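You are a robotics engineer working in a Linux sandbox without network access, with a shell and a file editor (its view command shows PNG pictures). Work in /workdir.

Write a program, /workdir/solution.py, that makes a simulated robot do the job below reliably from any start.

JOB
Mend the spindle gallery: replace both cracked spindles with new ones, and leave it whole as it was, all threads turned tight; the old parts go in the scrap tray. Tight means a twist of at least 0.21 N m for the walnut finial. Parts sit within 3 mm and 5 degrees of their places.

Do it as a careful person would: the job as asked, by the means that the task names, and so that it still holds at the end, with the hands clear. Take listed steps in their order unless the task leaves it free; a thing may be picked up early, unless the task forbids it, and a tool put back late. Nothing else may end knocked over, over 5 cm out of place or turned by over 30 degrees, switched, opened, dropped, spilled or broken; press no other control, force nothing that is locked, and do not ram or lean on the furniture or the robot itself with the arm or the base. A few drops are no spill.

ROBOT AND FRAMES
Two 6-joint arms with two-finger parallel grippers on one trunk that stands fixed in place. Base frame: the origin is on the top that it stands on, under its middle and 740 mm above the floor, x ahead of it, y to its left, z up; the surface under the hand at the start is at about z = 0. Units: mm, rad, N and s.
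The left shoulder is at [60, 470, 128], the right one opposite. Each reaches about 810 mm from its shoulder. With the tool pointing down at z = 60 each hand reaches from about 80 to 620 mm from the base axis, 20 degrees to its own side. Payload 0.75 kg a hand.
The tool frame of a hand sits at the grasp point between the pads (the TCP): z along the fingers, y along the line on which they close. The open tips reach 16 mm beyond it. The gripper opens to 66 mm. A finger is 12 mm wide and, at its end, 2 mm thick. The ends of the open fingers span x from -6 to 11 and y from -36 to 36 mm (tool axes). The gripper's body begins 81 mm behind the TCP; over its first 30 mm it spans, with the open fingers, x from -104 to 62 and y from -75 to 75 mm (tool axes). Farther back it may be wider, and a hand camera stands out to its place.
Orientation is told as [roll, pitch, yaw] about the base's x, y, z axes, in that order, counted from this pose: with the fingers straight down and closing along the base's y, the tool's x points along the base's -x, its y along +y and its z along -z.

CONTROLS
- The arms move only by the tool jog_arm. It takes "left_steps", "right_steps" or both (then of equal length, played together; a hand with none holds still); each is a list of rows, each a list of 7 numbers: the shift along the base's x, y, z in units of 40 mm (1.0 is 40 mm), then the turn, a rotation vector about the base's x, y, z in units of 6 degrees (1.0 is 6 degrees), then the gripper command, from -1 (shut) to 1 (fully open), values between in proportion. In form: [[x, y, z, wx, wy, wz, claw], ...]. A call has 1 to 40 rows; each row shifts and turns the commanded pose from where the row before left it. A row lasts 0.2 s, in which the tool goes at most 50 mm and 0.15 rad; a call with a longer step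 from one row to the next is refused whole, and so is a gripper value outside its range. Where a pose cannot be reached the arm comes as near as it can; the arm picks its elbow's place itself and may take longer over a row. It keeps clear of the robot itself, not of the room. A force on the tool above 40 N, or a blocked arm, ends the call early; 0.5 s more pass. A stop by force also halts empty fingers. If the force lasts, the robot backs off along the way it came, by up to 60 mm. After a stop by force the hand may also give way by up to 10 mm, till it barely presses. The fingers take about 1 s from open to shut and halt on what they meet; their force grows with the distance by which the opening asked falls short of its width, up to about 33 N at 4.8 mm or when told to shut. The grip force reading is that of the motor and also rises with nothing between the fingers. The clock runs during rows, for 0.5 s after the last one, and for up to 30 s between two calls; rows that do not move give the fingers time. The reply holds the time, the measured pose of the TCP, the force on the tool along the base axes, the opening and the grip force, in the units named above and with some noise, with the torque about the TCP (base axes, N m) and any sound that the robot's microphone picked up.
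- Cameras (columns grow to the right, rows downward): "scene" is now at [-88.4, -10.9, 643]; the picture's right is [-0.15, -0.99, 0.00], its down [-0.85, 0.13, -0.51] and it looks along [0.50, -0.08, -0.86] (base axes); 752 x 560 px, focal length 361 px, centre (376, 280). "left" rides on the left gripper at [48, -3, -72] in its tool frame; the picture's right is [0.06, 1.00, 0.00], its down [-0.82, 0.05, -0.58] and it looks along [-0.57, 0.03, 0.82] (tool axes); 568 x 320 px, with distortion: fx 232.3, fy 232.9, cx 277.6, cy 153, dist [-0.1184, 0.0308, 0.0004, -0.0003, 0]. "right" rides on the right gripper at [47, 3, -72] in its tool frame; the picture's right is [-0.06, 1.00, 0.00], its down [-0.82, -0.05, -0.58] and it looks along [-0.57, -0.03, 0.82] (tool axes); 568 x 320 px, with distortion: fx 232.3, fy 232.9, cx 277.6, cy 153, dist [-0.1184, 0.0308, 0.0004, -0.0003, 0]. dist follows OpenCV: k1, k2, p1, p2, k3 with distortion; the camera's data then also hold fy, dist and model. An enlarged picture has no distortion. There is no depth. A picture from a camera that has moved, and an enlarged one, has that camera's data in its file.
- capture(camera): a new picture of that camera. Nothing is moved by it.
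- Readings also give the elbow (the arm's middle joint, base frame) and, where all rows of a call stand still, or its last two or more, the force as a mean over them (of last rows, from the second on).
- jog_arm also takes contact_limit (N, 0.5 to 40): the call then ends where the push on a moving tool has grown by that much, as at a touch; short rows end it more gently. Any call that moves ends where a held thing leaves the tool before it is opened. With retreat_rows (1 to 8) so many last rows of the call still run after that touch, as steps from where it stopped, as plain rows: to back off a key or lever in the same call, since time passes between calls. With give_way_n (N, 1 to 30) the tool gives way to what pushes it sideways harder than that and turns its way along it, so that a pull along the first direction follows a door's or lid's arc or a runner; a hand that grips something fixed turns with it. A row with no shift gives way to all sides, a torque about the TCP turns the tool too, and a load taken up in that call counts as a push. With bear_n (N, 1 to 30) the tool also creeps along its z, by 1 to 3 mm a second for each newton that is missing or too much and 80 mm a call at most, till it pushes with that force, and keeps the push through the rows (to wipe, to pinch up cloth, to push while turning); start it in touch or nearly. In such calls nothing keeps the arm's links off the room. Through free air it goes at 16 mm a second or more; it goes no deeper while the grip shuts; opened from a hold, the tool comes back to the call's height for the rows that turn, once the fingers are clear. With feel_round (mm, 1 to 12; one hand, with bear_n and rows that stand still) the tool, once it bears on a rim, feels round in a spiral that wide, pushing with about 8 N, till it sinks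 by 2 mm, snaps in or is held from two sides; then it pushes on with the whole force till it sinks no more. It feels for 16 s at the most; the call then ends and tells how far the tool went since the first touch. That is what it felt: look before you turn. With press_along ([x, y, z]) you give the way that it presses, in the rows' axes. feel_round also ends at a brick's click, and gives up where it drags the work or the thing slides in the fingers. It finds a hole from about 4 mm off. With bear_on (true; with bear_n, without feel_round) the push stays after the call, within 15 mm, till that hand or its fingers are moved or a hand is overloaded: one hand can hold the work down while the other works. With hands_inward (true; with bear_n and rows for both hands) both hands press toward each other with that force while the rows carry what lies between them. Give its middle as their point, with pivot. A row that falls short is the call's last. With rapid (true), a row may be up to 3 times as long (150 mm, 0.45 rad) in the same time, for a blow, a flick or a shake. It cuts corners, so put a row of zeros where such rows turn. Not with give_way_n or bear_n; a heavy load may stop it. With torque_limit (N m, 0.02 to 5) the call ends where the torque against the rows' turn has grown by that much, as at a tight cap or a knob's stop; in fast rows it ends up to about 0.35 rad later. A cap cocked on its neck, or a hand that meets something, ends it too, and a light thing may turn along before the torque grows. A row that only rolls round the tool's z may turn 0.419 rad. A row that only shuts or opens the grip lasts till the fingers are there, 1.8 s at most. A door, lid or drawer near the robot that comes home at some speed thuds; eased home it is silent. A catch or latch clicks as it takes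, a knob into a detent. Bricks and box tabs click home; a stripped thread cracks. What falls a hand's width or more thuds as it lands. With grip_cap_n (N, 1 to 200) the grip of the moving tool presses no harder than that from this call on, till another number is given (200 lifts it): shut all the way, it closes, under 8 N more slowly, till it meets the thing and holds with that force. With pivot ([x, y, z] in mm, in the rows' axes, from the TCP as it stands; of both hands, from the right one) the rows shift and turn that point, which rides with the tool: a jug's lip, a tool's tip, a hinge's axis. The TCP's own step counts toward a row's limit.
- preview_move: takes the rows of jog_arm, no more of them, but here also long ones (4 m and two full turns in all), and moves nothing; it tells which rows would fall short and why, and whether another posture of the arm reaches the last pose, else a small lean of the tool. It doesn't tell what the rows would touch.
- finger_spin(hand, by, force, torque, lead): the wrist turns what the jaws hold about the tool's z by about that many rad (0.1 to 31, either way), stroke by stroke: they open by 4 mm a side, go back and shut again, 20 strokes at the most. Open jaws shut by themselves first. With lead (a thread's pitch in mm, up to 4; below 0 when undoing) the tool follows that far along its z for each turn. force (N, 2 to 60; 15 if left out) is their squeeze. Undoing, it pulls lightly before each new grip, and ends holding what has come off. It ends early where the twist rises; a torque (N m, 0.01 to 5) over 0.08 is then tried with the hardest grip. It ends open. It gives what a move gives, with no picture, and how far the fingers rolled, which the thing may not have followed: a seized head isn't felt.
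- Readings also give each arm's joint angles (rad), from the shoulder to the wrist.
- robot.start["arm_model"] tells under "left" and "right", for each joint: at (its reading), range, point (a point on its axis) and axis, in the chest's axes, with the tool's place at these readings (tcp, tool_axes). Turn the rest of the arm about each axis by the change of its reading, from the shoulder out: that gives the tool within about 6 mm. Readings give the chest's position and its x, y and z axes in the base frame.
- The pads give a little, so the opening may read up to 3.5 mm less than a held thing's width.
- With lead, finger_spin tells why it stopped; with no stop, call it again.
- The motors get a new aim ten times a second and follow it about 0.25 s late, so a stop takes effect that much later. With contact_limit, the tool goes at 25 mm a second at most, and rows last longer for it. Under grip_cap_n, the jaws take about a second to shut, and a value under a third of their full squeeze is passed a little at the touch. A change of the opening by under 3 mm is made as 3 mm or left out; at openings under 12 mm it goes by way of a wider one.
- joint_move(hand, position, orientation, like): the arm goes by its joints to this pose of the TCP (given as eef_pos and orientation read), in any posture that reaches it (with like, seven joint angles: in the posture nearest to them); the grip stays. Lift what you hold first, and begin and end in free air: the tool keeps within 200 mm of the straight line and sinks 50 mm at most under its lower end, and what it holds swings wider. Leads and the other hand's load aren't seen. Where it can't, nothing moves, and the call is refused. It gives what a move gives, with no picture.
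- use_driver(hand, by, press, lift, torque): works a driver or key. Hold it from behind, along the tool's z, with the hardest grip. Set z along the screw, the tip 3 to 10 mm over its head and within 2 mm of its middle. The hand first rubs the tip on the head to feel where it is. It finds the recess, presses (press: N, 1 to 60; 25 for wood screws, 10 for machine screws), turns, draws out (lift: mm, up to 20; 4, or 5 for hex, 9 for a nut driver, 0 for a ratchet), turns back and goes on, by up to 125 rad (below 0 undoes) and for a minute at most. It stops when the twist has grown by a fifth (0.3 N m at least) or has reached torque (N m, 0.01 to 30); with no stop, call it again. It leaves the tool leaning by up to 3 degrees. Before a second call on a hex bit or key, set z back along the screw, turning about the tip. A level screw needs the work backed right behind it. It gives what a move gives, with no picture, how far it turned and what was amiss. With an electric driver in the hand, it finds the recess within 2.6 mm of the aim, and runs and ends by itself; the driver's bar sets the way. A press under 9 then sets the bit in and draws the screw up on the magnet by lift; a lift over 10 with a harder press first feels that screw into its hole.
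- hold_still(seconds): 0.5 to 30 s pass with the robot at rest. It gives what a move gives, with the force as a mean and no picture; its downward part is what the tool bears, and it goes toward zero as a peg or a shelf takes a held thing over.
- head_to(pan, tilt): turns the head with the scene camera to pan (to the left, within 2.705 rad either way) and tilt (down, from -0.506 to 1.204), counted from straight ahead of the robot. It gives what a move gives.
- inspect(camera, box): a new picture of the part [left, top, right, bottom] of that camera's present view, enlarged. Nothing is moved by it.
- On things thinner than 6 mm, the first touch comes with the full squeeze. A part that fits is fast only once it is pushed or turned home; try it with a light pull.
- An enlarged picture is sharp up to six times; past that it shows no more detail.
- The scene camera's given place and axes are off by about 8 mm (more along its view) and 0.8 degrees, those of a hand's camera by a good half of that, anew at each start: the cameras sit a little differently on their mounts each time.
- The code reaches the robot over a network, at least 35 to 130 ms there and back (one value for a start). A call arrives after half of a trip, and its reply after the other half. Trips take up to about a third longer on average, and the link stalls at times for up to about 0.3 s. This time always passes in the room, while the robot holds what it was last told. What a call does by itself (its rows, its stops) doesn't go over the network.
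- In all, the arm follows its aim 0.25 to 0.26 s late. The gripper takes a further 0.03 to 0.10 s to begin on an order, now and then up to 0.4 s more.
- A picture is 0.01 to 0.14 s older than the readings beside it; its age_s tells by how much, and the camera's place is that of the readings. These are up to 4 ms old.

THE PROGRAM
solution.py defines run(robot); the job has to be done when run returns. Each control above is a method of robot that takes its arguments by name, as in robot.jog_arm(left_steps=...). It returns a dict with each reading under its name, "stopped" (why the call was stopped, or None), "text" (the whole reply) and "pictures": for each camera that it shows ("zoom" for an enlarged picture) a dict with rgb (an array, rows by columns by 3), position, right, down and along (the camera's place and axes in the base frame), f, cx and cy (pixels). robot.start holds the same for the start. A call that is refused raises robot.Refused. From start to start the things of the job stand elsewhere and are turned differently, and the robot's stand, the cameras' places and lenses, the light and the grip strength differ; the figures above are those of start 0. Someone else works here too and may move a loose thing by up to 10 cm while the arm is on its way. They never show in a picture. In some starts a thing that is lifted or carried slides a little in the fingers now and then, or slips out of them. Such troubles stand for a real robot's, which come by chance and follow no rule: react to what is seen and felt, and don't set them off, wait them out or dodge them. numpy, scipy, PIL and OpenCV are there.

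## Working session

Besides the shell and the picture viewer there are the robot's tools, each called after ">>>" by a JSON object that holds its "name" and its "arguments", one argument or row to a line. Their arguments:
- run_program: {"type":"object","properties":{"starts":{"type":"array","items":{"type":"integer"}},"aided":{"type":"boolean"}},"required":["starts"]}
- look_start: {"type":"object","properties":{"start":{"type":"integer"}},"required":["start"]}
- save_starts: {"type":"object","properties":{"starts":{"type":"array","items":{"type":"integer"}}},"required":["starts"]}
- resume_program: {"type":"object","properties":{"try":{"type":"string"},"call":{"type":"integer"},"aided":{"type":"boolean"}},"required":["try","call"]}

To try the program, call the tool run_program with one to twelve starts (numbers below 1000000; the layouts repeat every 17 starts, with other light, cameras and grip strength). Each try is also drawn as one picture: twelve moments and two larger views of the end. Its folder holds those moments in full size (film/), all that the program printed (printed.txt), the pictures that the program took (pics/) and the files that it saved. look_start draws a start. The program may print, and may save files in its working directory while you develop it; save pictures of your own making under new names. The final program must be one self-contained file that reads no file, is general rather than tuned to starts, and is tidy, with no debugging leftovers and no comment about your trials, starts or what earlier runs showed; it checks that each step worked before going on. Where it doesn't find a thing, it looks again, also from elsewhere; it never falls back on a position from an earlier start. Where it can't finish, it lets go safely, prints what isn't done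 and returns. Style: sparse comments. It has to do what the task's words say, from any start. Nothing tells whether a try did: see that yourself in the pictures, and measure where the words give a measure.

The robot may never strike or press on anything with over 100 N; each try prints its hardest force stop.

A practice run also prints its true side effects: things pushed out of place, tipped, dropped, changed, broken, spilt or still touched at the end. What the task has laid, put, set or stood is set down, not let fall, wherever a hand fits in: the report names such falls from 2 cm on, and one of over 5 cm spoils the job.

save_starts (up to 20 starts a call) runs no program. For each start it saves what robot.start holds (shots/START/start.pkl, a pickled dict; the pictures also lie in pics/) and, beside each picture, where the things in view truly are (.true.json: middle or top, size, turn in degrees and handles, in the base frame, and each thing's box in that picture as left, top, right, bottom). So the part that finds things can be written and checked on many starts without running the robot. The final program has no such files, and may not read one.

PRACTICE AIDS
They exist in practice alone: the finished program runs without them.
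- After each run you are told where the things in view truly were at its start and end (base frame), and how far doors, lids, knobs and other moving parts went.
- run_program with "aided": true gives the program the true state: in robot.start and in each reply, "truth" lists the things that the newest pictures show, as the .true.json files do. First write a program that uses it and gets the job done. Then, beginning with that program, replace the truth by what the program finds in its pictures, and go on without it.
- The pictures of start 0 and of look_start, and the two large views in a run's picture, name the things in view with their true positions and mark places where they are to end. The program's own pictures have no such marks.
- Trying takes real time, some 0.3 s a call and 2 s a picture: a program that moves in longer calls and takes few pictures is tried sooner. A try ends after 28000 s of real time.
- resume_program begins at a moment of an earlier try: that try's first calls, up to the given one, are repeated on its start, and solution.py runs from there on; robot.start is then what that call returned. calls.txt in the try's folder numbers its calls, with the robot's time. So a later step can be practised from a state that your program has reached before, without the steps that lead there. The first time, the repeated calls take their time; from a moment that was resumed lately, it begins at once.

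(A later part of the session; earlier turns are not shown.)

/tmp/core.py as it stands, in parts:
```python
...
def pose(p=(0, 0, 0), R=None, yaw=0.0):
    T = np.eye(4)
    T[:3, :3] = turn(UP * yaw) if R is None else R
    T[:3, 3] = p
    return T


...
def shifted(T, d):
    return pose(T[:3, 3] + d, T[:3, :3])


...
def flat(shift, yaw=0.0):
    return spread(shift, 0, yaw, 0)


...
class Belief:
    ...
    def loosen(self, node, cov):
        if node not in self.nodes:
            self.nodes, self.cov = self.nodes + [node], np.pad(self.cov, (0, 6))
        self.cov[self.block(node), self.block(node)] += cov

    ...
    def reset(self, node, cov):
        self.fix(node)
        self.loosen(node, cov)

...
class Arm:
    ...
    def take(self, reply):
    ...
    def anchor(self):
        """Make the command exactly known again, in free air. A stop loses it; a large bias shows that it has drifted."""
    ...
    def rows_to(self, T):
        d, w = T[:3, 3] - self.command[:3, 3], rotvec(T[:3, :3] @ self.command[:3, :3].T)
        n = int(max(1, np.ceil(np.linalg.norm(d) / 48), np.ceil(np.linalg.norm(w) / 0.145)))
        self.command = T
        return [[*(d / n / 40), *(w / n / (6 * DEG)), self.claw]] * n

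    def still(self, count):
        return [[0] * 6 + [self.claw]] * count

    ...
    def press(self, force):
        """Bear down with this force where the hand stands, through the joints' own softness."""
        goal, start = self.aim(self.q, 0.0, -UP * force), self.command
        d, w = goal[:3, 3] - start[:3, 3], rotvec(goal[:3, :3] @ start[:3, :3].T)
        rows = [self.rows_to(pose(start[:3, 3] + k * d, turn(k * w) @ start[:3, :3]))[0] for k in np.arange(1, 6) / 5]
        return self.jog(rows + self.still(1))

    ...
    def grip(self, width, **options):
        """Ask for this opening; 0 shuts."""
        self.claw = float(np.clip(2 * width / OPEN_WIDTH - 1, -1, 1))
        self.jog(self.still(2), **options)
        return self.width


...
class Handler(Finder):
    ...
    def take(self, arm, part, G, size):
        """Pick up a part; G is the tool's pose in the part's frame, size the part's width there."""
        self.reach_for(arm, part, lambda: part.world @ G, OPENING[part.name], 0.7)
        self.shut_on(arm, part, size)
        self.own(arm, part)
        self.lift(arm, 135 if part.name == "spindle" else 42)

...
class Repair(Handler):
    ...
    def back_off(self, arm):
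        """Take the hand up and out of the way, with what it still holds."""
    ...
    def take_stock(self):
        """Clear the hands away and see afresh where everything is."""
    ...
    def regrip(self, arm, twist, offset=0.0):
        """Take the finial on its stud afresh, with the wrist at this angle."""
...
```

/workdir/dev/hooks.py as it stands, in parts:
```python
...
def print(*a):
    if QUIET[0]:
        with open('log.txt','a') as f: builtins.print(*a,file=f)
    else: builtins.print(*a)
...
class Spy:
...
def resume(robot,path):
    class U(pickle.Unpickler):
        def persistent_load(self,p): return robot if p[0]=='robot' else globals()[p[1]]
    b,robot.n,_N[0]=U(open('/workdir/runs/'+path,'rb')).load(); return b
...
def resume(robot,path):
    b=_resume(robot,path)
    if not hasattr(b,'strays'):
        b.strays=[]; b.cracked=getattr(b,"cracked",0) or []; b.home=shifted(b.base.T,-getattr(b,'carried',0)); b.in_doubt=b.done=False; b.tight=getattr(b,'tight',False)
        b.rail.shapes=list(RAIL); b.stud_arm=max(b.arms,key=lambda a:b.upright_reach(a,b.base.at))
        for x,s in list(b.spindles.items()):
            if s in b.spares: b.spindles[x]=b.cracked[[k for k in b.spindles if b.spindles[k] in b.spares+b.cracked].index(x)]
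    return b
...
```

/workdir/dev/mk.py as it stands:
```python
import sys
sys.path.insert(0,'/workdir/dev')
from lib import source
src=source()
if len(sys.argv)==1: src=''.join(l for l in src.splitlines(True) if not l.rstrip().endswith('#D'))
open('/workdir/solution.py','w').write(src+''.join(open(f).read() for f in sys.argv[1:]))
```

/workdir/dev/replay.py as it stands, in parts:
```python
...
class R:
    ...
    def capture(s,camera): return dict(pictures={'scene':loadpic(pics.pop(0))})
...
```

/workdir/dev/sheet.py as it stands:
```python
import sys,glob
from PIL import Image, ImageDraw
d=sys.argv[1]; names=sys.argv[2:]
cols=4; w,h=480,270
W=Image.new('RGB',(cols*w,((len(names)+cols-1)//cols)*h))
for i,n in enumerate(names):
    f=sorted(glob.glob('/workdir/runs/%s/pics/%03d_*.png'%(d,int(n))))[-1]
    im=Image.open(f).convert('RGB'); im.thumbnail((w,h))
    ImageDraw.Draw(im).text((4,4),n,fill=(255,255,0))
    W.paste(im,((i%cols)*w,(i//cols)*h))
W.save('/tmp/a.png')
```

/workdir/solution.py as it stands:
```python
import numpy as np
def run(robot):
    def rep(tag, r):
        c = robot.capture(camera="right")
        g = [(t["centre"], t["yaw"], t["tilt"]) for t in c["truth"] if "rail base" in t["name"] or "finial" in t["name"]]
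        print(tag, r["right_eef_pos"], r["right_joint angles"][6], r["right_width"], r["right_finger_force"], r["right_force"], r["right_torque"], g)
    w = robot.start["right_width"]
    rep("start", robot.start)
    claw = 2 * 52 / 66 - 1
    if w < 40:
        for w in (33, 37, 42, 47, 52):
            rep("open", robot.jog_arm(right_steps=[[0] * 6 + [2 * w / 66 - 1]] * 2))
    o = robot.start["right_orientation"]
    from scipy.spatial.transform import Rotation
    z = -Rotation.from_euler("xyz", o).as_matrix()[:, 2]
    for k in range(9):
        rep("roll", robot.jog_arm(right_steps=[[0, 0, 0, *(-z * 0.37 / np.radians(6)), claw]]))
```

>>> {"name": "resume_program", "arguments": {
  "try": "074_start6011",
  "call": 453,
  "aided": true
}}

```text
start 6011: the program ran to its end; ended at 962 s after 29 calls; force stops 0; side effects: none; picture: runs/080_start6011/film.png
truly, at the start (base frame, mm): oak rail base middle [278.0, -22.0, 77.0], turned -111.0 degrees; oak spindle middle [322.0, 96.0, 78.0], turned -111.0 degrees; oak spindle middle [130.0, 240.0, 70.0], turned -76.0 degrees; oak spindle middle [293.0, 18.0, 78.0], turned -111.0 degrees; oak spindle middle [142.0, 191.0, 70.0], turned -76.0 degrees; oak spindle middle [249.0, -100.0, 78.0], turned -111.0 degrees; oak spindle middle [234.0, -140.0, 78.0], turned -111.0 degrees; oak handrail middle [278.0, -22.0, 135.0], turned -111.0 degrees; walnut finial middle [278.0, -22.0, 161.0], turned -111.0 degrees; cracked spindle middle [308.0, 57.0, 78.0], turned -111.0 degrees; cracked spindle middle [264.0, -61.0, 78.0], turned -111.0 degrees; scrap tray top [194.0, -283.0, 4.0], turned -106.0 degrees; leaflet middle [502.0, 106.0, 133.0], turned -93.0 degrees; scrap tray middle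 [194.0, -283.0, 15.0], turned -106.0 degrees; spindle holder middle [203.0, 233.0, 11.0], turned -76.0 degrees
truly, at the end (base frame, mm): oak rail base middle [276.0, -37.0, 77.0], turned -106.0 degrees; oak spindle middle [310.0, 85.0, 78.0], turned -106.0 degrees; oak spindle middle [298.0, 44.0, 78.0], turned -69.0 degrees; oak spindle middle [287.0, 4.0, 78.0], turned -106.0 degrees; oak spindle middle [264.0, -77.0, 78.0], turned -89.0 degrees; oak spindle middle [253.0, -117.0, 78.0], turned -106.0 degrees; oak spindle middle [242.0, -158.0, 78.0], turned -106.0 degrees; oak handrail middle [276.0, -36.0, 135.0], turned -106.0 degrees; walnut finial middle [276.0, -37.0, 161.0], turned -42.0 degrees; cracked spindle middle [197.0, -272.0, 13.0], turned 74.0 degrees; cracked spindle middle [189.0, -300.0, 13.0], turned -106.0 degrees; scrap tray top [194.0, -283.0, 4.0], turned -106.0 degrees; leaflet middle [502.0, 106.0, 133.0], turned -93.0 degrees; scrap tray middle [194.0, -283.0, 15.0], turned -106.0 degrees; spindle holder middle [203.0, 233.0, 11.0], turned -77.0 degrees; walnut brace middle [295.0, 575.0, 18.0], turned -90.0 degrees
start [263.4, -25.0, 163.9] 0.84 30.9 33.4 [-1.8, -4.3, 0.0] [-0.24, 0.11, -0.03] [([266.0, -33.0, 77.0], -110.0, 0), ([266.0, -33.0, 161.0], -59.0, 0)]
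open [263.8, -24.6, 164.1] 0.84 33.2 0.0 [-4.6, -10.4, -7.0] [0.39, -0.03, 0.04] [([266.0, -34.0, 77.0], -110.0, 0), ([266.0, -34.0, 161.0], -59.0, 0)]
open [263.3, -24.4, 164.3] 0.838 37.2 0.6 [-4.3, -9.5, -6.1] [0.31, -0.16, 0.01] [([267.0, -35.0, 77.0], -110.0, 0), ([266.0, -35.0, 161.0], -59.0, 0)]
open [263.6, -24.4, 164.4] 0.838 42.2 0.0 [-3.7, -7.9, -5.9] [0.23, -0.02, 0.03] [([267.0, -38.0, 77.0], -110.0, 0), ([267.0, -38.0, 161.0], -59.0, 0)]
open [263.8, -24.4, 164.4] 0.84 47.3 0.3 [-2.4, -7.6, -5.4] [0.22, -0.02, 0.04] [([268.0, -40.0, 77.0], -109.0, 0), ([268.0, -40.0, 161.0], -58.0, 0)]
open [263.1, -24.2, 164.4] 0.838 52.4 0.6 [-5.6, -11.0, -7.2] [0.32, -0.17, 0.0] [([268.0, -43.0, 77.0], -109.0, 0), ([268.0, -42.0, 162.0], -58.0, 0)]
roll [262.7, -23.4, 164.4] 0.475 52.4 0.0 [-0.1, 2.1, -0.7] [-0.1, 0.09, -0.07] [([275.0, -38.0, 77.0], -106.0, 0), ([275.0, -38.0, 161.0], -55.0, 0)]
roll [263.5, -24.9, 164.3] 0.101 52.4 0.0 [-2.7, -7.6, -3.7] [0.16, -0.15, 0.0] [([276.0, -37.0, 77.0], -106.0, 0), ([276.0, -37.0, 161.0], -47.0, 0)]
roll [264.2, -25.0, 168.6] -0.276 52.4 0.0 [-5.2, -11.5, -4.6] [0.2, -0.14, -0.01] [([276.0, -37.0, 77.0], -106.0, 0), ([276.0, -37.0, 161.0], -42.0, 0)]
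roll [264.0, -24.6, 169.7] -0.649 52.4 0.0 [-6.2, -11.7, -3.9] [0.21, -0.12, -0.04] [([276.0, -37.0, 77.0], -106.0, 0), ([276.0, -37.0, 161.0], -42.0, 0)]
roll [264.3, -25.1, 169.7] -1.009 52.4 0.1 [-4.5, -9.5, -2.3] [0.16, -0.05, 0.0] [([276.0, -37.0, 77.0], -106.0, 0), ([276.0, -37.0, 161.0], -42.0, 0)]
roll [264.7, -25.3, 169.7] -1.379 52.4 0.0 [-4.9, -11.6, -4.4] [0.2, -0.13, -0.03] [([276.0, -37.0, 77.0], -106.0, 0), ([276.0, -37.0, 161.0], -42.0, 0)]
roll [264.2, -25.2, 169.5] -1.752 52.4 0.0 [-4.6, -12.1, -4.2] [0.15, -0.15, 0.0] [([276.0, -37.0, 77.0], -106.0, 0), ([276.0, -37.0, 161.0], -42.0, 0)]
roll [264.6, -25.0, 170.3] -2.11 52.4 0.1 [-3.5, -9.9, -2.7] [0.15, 0.02, -0.02] [([276.0, -37.0, 77.0], -106.0, 0), ([276.0, -37.0, 161.0], -42.0, 0)]
roll [264.3, -24.8, 170.3] -2.48 52.4 0.0 [0.6, 0.2, 2.0] [-0.11, 0.12, 0.02] [([276.0, -37.0, 77.0], -106.0, 0), ([276.0, -37.0, 161.0], -42.0, 0)]
```

```bash
cd /workdir && cat > /tmp/p.py <<'EOF'
def run(robot):
    global FINIAL_GRIP
    robot=Spy(robot); import glob
    b=resume(robot,'075_start6011/'+os.path.basename(sorted(glob.glob('/workdir/runs/075_start6011/ck_*screw_down*'))[0]))
    arm=b.right; arm.take(robot.start); b.left.take(robot.start); arm.command=arm.aim(arm.q); arm.claw=-1; arm.load=0
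    b.base.T=pose([266,-33,0],yaw=-110*DEG); b.finial.T=pose(UP*(RAIL_TOP+0.3)); b.belief.reset(b.base,flat(2,1))
    def where():
        r=robot.capture(camera='right')
        return np.array([t['centre'][:2]+[t['yaw']] for t in r['truth'] if 'rail base' in t['name']][0])
    def raw(dz): arm.jog(arm.rows_to(shifted(arm.command,UP*dz/2))+arm.rows_to(shifted(arm.command,UP*dz/2))+arm.still(2))
    p=where(); raw(-5); arm.grip(52); builtins.print('first, 5 lower:',where()-p, arm.hand.at)
    raw(45); arm.adrift=True; arm.anchor()
    for dz in (9,-7):
      for h in (19,21,23,25,27):
        for twist in (0.84,-0.5):
            FINIAL_GRIP=h
            try:
                b.belief.loosen(b.base,flat(5,3)); b.regrip(arm,twist)
                z=arm.hand.at[2]-b.finial.at[2]; w=arm.width
                arm.press(3.5); arm.press(0)
                raw(dz); p=where(); z0=arm.hand.at[2]; arm.grip(52); d=where()-p; z1=arm.hand.at[2]
                builtins.print('dz',dz,'h',h,'twist',twist,'tcp %.1f w %.1f'%(z,w),'moved',d,'hand rose %.1f'%(z1-z0))
                raw(-dz-(4 if dz>0 else 0))
            except Trouble as e:
                builtins.print('trouble',e); b.back_off(arm); b.take_stock()
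EOF
python3 dev/mk.py dev/hooks.py /tmp/p.py
```

```text
(no output)
```

>>> {"name": "resume_program", "arguments": {
  "try": "074_start6011",
  "call": 453,
  "aided": true
}}

```text
start 6011: the program ran to its end; ended at 1319 s after 284 calls; force stops 0; side effects: none; picture: runs/081_start6011/film.png
truly, at the start (base frame, mm): oak rail base middle [278.0, -22.0, 77.0], turned -111.0 degrees; oak spindle middle [322.0, 96.0, 78.0], turned -111.0 degrees; oak spindle middle [130.0, 240.0, 70.0], turned -76.0 degrees; oak spindle middle [293.0, 18.0, 78.0], turned -111.0 degrees; oak spindle middle [142.0, 191.0, 70.0], turned -76.0 degrees; oak spindle middle [249.0, -100.0, 78.0], turned -111.0 degrees; oak spindle middle [234.0, -140.0, 78.0], turned -111.0 degrees; oak handrail middle [278.0, -22.0, 135.0], turned -111.0 degrees; walnut finial middle [278.0, -22.0, 161.0], turned -111.0 degrees; cracked spindle middle [308.0, 57.0, 78.0], turned -111.0 degrees; cracked spindle middle [264.0, -61.0, 78.0], turned -111.0 degrees; scrap tray top [194.0, -283.0, 4.0], turned -106.0 degrees; leaflet middle [502.0, 106.0, 133.0], turned -93.0 degrees; scrap tray middle [194.0, -283.0, 15.0], turned -106.0 degrees; spindle holder middle [203.0, 233.0, 11.0], turned -76.0 degrees
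truly, at the end (base frame, mm): oak rail base middle [252.0, -65.0, 77.0], turned -114.0 degrees; oak spindle middle [304.0, 49.0, 78.0], turned -115.0 degrees; oak spindle middle [287.0, 11.0, 78.0], turned -80.0 degrees; oak spindle middle [269.0, -27.0, 78.0], turned -115.0 degrees; oak spindle middle [234.0, -104.0, 78.0], turned -98.0 degrees; oak spindle middle [217.0, -142.0, 78.0], turned -112.0 degrees; oak spindle middle [200.0, -180.0, 78.0], turned -112.0 degrees; oak handrail middle [252.0, -65.0, 135.0], turned -114.0 degrees; walnut finial middle [252.0, -65.0, 161.0], turned -46.0 degrees; cracked spindle middle [197.0, -272.0, 13.0], turned 74.0 degrees; cracked spindle middle [189.0, -300.0, 13.0], turned -106.0 degrees; scrap tray top [194.0, -283.0, 4.0], turned -106.0 degrees; scrap tray middle [194.0, -283.0, 15.0], turned -106.0 degrees; leaflet middle [502.0, 106.0, 133.0], turned -93.0 degrees; walnut brace middle [295.0, 575.0, 18.0], turned -90.0 degrees; walnut brace middle [333.0, 575.0, 18.0], turned -90.0 degrees
first, 5 lower: [0. 0. 0.] [268.05 -34.46 163.38]
dz 9 h 19 twist 0.84 tcp 19.4 w 30.9 moved [  3. -12.   0.] hand rose 1.8
dz 9 h 19 twist -0.5 tcp 19.5 w 30.9 moved [ 0. -1.  0.] hand rose 0.2
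dz 9 h 21 twist 0.84 tcp 21.4 w 32.0 moved [0. 0. 0.] hand rose 0.4
dz 9 h 21 twist -0.5 tcp 21.1 w 30.9 moved [-15.   2.  -2.] hand rose 2.5
dz 9 h 23 twist 0.84 tcp 22.8 w 32.0 moved [0. 0. 0.] hand rose 0.5
dz 9 h 23 twist -0.5 tcp 24.7 w 31.5 moved [0. 0. 0.] hand rose 2.1
dz 9 h 25 twist 0.84 tcp 24.9 w 32.0 moved [0. 0. 0.] hand rose 1.2
dz 9 h 25 twist -0.5 tcp 24.2 w 31.5 moved [ 0. -1.  0.] hand rose 1.7
dz 9 h 27 twist 0.84 tcp 27.6 w 31.8 moved [1. 0. 0.] hand rose 3.9
dz 9 h 27 twist -0.5 tcp 25.9 w 31.5 moved [-1.  0.  0.] hand rose 0.3
dz -7 h 19 twist 0.84 tcp 19.1 w 31.8 moved [0. 0. 0.] hand rose -1.8
dz -7 h 19 twist -0.5 tcp 19.2 w 30.9 moved [0. 0. 0.] hand rose -1.5
dz -7 h 21 twist 0.84 tcp 21.5 w 32.0 moved [0. 0. 0.] hand rose -2.4
dz -7 h 21 twist -0.5 tcp 20.7 w 30.9 moved [0. 0. 0.] hand rose -0.6
dz -7 h 23 twist 0.84 tcp 23.1 w 32.0 moved [0. 0. 0.] hand rose -0.8
dz -7 h 23 twist -0.5 tcp 21.8 w 31.5 moved [0. 0. 0.] hand rose -1.8
dz -7 h 25 twist 0.84 tcp 25.3 w 32.0 moved [0. 0. 0.] hand rose -1.1
dz -7 h 25 twist -0.5 tcp 27.0 w 31.5 moved [0. 0. 0.] hand rose -1.4
dz -7 h 27 twist 0.84 tcp 27.9 w 31.8 moved [0. 0. 0.] hand rose -1.7
dz -7 h 27 twist -0.5 tcp 26.5 w 31.5 moved [0. 0. 0.] hand rose -1.2
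```

```bash
cd /workdir && cat > solution.py <<'EOF'
def run(robot):
    s = robot.start
    c = robot.capture(camera="left")
    print(s["left_eef_pos"], s["left_orientation"], s["left_joint angles"], s["left_width"], s["left_force"], s["left_torque"], s["stopped"])
    print([(t["name"], t["centre"], t["yaw"], t["tilt"]) for t in c["truth"] if "rail base" in t["name"] or "finial" in t["name"]])
EOF
```

```text
(no output)
```

>>> {"name": "resume_program", "arguments": {
  "try": "074_start6015",
  "call": 352,
  "aided": true
}}

```text
start 6015: the program ran to its end; ended at 740 s after 1 calls; force stops 0; side effects: gallery finial is still touched; picture: runs/082_start6015/film.png
truly, at the start (base frame, mm): oak rail base middle [185.0, 26.0, 77.0], turned -61.0 degrees; oak spindle middle [124.0, 136.0, 78.0], turned -61.0 degrees; oak spindle middle [229.0, 367.0, 70.0], turned -119.0 degrees; oak spindle middle [165.0, 63.0, 78.0], turned -61.0 degrees; oak spindle middle [205.0, 324.0, 70.0], turned -119.0 degrees; oak spindle middle [226.0, -47.0, 78.0], turned -61.0 degrees; oak spindle middle [247.0, -84.0, 78.0], turned -61.0 degrees; oak handrail middle [185.0, 26.0, 135.0], turned -61.0 degrees; walnut finial middle [185.0, 26.0, 161.0], turned -61.0 degrees; cracked spindle middle [144.0, 100.0, 78.0], turned -61.0 degrees; cracked spindle middle [206.0, -10.0, 78.0], turned -61.0 degrees; scrap tray top [303.0, -334.0, 4.0], turned -98.0 degrees; spindle holder middle [277.0, 312.0, 11.0], turned -119.0 degrees; leaflet middle [560.0, -12.0, 133.0], turned -79.0 degrees; scrap tray middle [303.0, -334.0, 15.0], turned -98.0 degrees
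truly, at the end (base frame, mm): oak rail base middle [184.0, 30.0, 77.0], turned -61.0 degrees; oak spindle middle [123.0, 140.0, 78.0], turned -61.0 degrees; oak spindle middle [143.0, 103.0, 78.0], turned 77.0 degrees; oak spindle middle [164.0, 67.0, 78.0], turned -61.0 degrees; oak spindle middle [205.0, -7.0, 78.0], turned -133.0 degrees; oak spindle middle [225.0, -43.0, 78.0], turned -61.0 degrees; oak spindle middle [246.0, -80.0, 78.0], turned -61.0 degrees; oak handrail middle [185.0, 30.0, 135.0], turned -61.0 degrees; walnut finial middle [182.0, 28.0, 171.0], turned 68.0 degrees; cracked spindle middle [304.0, -315.0, 13.0], turned -98.0 degrees; cracked spindle middle [300.0, -351.0, 13.0], turned -98.0 degrees; scrap tray top [303.0, -334.0, 4.0], turned -98.0 degrees; scrap tray middle [303.0, -334.0, 15.0], turned -98.0 degrees; spindle holder middle [277.0, 312.0, 11.0], turned -119.0 degrees; leaflet middle [560.0, -12.0, 133.0], turned -79.0 degrees
[183.7, 32.0, 178.3] [0.03, 0.009, 2.152] [1.285, 0.325, 0.0, 1.299, 0.026, 1.501, -2.85] 31.9 [-1.4, -1.1, 8.5] [0.28, 0.12, 0.0] None
[('oak rail base', [184.0, 30.0, 77.0], -61.0, 0), ('walnut finial', [182.0, 28.0, 171.0], 68.0, 1)]
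```

>>> {"name": "resume_program", "arguments": {
  "try": "074_start6015",
  "call": 369,
  "aided": true
}}

```text
start 6015: the program ran to its end; ended at 779 s after 1 calls; force stops 0; side effects: gallery finial is still touched; picture: runs/083_start6015/film.png
truly, at the start (base frame, mm): oak rail base middle [185.0, 26.0, 77.0], turned -61.0 degrees; oak spindle middle [124.0, 136.0, 78.0], turned -61.0 degrees; oak spindle middle [229.0, 367.0, 70.0], turned -119.0 degrees; oak spindle middle [165.0, 63.0, 78.0], turned -61.0 degrees; oak spindle middle [205.0, 324.0, 70.0], turned -119.0 degrees; oak spindle middle [226.0, -47.0, 78.0], turned -61.0 degrees; oak spindle middle [247.0, -84.0, 78.0], turned -61.0 degrees; oak handrail middle [185.0, 26.0, 135.0], turned -61.0 degrees; walnut finial middle [185.0, 26.0, 161.0], turned -61.0 degrees; cracked spindle middle [144.0, 100.0, 78.0], turned -61.0 degrees; cracked spindle middle [206.0, -10.0, 78.0], turned -61.0 degrees; scrap tray top [303.0, -334.0, 4.0], turned -98.0 degrees; spindle holder middle [277.0, 312.0, 11.0], turned -119.0 degrees; leaflet middle [560.0, -12.0, 133.0], turned -79.0 degrees; scrap tray middle [303.0, -334.0, 15.0], turned -98.0 degrees
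truly, at the end (base frame, mm): oak rail base middle [185.0, 33.0, 77.0], turned -61.0 degrees; oak spindle middle [124.0, 143.0, 78.0], turned -61.0 degrees; oak spindle middle [144.0, 106.0, 78.0], turned 77.0 degrees; oak spindle middle [164.0, 69.0, 78.0], turned -61.0 degrees; oak spindle middle [205.0, -4.0, 78.0], turned -133.0 degrees; oak spindle middle [225.0, -41.0, 78.0], turned -61.0 degrees; oak spindle middle [246.0, -78.0, 78.0], turned -61.0 degrees; oak handrail middle [185.0, 33.0, 135.0], turned -61.0 degrees; walnut finial middle [185.0, 33.0, 167.0], turned 72.0 degrees; cracked spindle middle [304.0, -315.0, 13.0], turned -98.0 degrees; cracked spindle middle [300.0, -351.0, 13.0], turned -98.0 degrees; scrap tray top [303.0, -334.0, 4.0], turned -98.0 degrees; scrap tray middle [303.0, -334.0, 15.0], turned -98.0 degrees; spindle holder middle [277.0, 312.0, 11.0], turned -119.0 degrees; leaflet middle [560.0, -12.0, 133.0], turned -79.0 degrees
[185.9, 36.8, 173.4] [0.035, 0.012, 2.166] [1.274, 0.307, 0.0, 1.34, 0.03, 1.471, -2.845] 31.5 [-0.8, 0.6, 5.2] [-0.08, 0.01, 0.03] None
[('oak rail base', [185.0, 33.0, 77.0], -61.0, 0), ('walnut finial', [185.0, 33.0, 167.0], 72.0, 0)]
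```

>>> {"name": "resume_program", "arguments": {
  "try": "074_start6015",
  "call": 381,
  "aided": true
}}

```text
start 6015: the program ran to its end; ended at 810 s after 1 calls; force stops 0; side effects: gallery finial is still touched; picture: runs/084_start6015/film.png
truly, at the start (base frame, mm): oak rail base middle [185.0, 26.0, 77.0], turned -61.0 degrees; oak spindle middle [124.0, 136.0, 78.0], turned -61.0 degrees; oak spindle middle [229.0, 367.0, 70.0], turned -119.0 degrees; oak spindle middle [165.0, 63.0, 78.0], turned -61.0 degrees; oak spindle middle [205.0, 324.0, 70.0], turned -119.0 degrees; oak spindle middle [226.0, -47.0, 78.0], turned -61.0 degrees; oak spindle middle [247.0, -84.0, 78.0], turned -61.0 degrees; oak handrail middle [185.0, 26.0, 135.0], turned -61.0 degrees; walnut finial middle [185.0, 26.0, 161.0], turned -61.0 degrees; cracked spindle middle [144.0, 100.0, 78.0], turned -61.0 degrees; cracked spindle middle [206.0, -10.0, 78.0], turned -61.0 degrees; scrap tray top [303.0, -334.0, 4.0], turned -98.0 degrees; spindle holder middle [277.0, 312.0, 11.0], turned -119.0 degrees; leaflet middle [560.0, -12.0, 133.0], turned -79.0 degrees; scrap tray middle [303.0, -334.0, 15.0], turned -98.0 degrees
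truly, at the end (base frame, mm): oak rail base middle [185.0, 32.0, 77.0], turned -20.0 degrees; oak spindle middle [67.0, 76.0, 78.0], turned -20.0 degrees; oak spindle middle [106.0, 61.0, 78.0], turned 118.0 degrees; oak spindle middle [146.0, 47.0, 78.0], turned -21.0 degrees; oak spindle middle [225.0, 18.0, 78.0], turned -97.0 degrees; oak spindle middle [264.0, 3.0, 78.0], turned -23.0 degrees; oak spindle middle [304.0, -11.0, 78.0], turned -21.0 degrees; oak handrail middle [185.0, 32.0, 135.0], turned -20.0 degrees; walnut finial middle [185.0, 32.0, 168.0], turned 77.0 degrees; cracked spindle middle [304.0, -315.0, 13.0], turned -98.0 degrees; cracked spindle middle [300.0, -351.0, 13.0], turned -98.0 degrees; scrap tray top [303.0, -334.0, 4.0], turned -98.0 degrees; scrap tray middle [303.0, -334.0, 15.0], turned -98.0 degrees; spindle holder middle [277.0, 312.0, 11.0], turned -119.0 degrees; leaflet middle [560.0, -12.0, 133.0], turned -79.0 degrees
[187.0, 35.7, 172.0] [0.04, 0.019, 2.166] [1.271, 0.307, 0.0, 1.346, 0.033, 1.459, -2.85] 30.8 [-1.7, 3.3, 3.8] [-0.25, -0.09, 0.04] None
[('oak rail base', [185.0, 32.0, 77.0], -20.0, 0), ('walnut finial', [185.0, 32.0, 168.0], 77.0, 0)]
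```

>>> {"name": "resume_program", "arguments": {
  "try": "074_start6015",
  "call": 384,
  "aided": true
}}

```text
start 6015: the program ran to its end; ended at 821 s after 1 calls; force stops 0; side effects: gallery finial is still touched; picture: runs/085_start6015/film.png
truly, at the start (base frame, mm): oak rail base middle [185.0, 26.0, 77.0], turned -61.0 degrees; oak spindle middle [124.0, 136.0, 78.0], turned -61.0 degrees; oak spindle middle [229.0, 367.0, 70.0], turned -119.0 degrees; oak spindle middle [165.0, 63.0, 78.0], turned -61.0 degrees; oak spindle middle [205.0, 324.0, 70.0], turned -119.0 degrees; oak spindle middle [226.0, -47.0, 78.0], turned -61.0 degrees; oak spindle middle [247.0, -84.0, 78.0], turned -61.0 degrees; oak handrail middle [185.0, 26.0, 135.0], turned -61.0 degrees; walnut finial middle [185.0, 26.0, 161.0], turned -61.0 degrees; cracked spindle middle [144.0, 100.0, 78.0], turned -61.0 degrees; cracked spindle middle [206.0, -10.0, 78.0], turned -61.0 degrees; scrap tray top [303.0, -334.0, 4.0], turned -98.0 degrees; spindle holder middle [277.0, 312.0, 11.0], turned -119.0 degrees; leaflet middle [560.0, -12.0, 133.0], turned -79.0 degrees; scrap tray middle [303.0, -334.0, 15.0], turned -98.0 degrees
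truly, at the end (base frame, mm): oak rail base middle [184.0, 33.0, 77.0], turned -20.0 degrees; oak spindle middle [66.0, 76.0, 78.0], turned -20.0 degrees; oak spindle middle [105.0, 62.0, 78.0], turned 118.0 degrees; oak spindle middle [145.0, 47.0, 78.0], turned -21.0 degrees; oak spindle middle [224.0, 19.0, 78.0], turned -96.0 degrees; oak spindle middle [263.0, 4.0, 78.0], turned -23.0 degrees; oak spindle middle [302.0, -10.0, 78.0], turned -21.0 degrees; oak handrail middle [184.0, 33.0, 135.0], turned -20.0 degrees; walnut finial middle [184.0, 34.0, 169.0], turned 43.0 degrees; cracked spindle middle [304.0, -315.0, 13.0], turned -98.0 degrees; cracked spindle middle [300.0, -351.0, 13.0], turned -98.0 degrees; scrap tray top [303.0, -334.0, 4.0], turned -98.0 degrees; scrap tray middle [303.0, -334.0, 15.0], turned -98.0 degrees; spindle holder middle [277.0, 312.0, 11.0], turned -119.0 degrees; leaflet middle [560.0, -12.0, 133.0], turned -79.0 degrees
[185.5, 36.7, 173.5] [0.025, 0.031, 1.573] [1.274, 0.305, 0.0, 1.342, 0.033, 1.47, 2.843] 30.8 [0.1, -1.5, 0.1] [0.07, 0.02, -0.04] None
[('oak rail base', [184.0, 33.0, 77.0], -20.0, 0), ('walnut finial', [184.0, 34.0, 169.0], 43.0, 4)]
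```

```bash
cd /workdir/runs && grep -h "   pull" 07[025]_start*/log.txt 068_*/log.txt | awk '{printf "%.1f -> %.1f rise %.1f base z %s\n",$2,$3,$4,$NF}' | sed 's/\]//' | sort -k8 -n | column -c 200
```

```text
bash: column: command not found
```

```bash
cd /workdir && grep -n "FINIAL_GRIP\|unthread\|pose(-UP \* 6)\|press(0)" src/*.py; python3 dev/sheet.py 074_start6010 291 292 295 303 307 313 331 334 344 352 356 366 375 385 389 394 398 409 417 426 430 441 450 454
```

```text
src/e_hand.py:84:        arm.press(0)
src/f_job.py:5:FINIAL_GRIP, RAIL_GRIP, COLLAR_GRIP = 22.5, 19.0, 104.0
src/f_job.py:33:            self.unthread(arm)
src/f_job.py:35:            arm.press(0)
src/f_job.py:160:        top, size = (UP * (RAIL_TOP + FINIAL_GRIP), 33) if self.finial.parent is base else (UP * (STUD_TOP + 8), 8)
src/f_job.py:219:        T = tool_pose(self.finial.at + UP * FINIAL_GRIP, arm.azimuth(self.finial.at))
src/f_job.py:230:        if np.linalg.norm(arm.hand.at - self.finial.at - UP * FINIAL_GRIP) > 12:
src/f_job.py:233:            arm.press(0)
src/f_job.py:255:        arm.press(0)
src/f_job.py:327:            self.unthread(arm)
src/f_job.py:332:    def unthread(self, arm):
src/f_job.py:336:            arm.press(0)
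src/f_job.py:389:                arm.press(0)
src/f_job.py:536:            return [(3 * (not mine) + abs(lean) / 30, tool_pose(middle(part), yaw, lean * DEG) @ pose(-UP * 6), 33)
```

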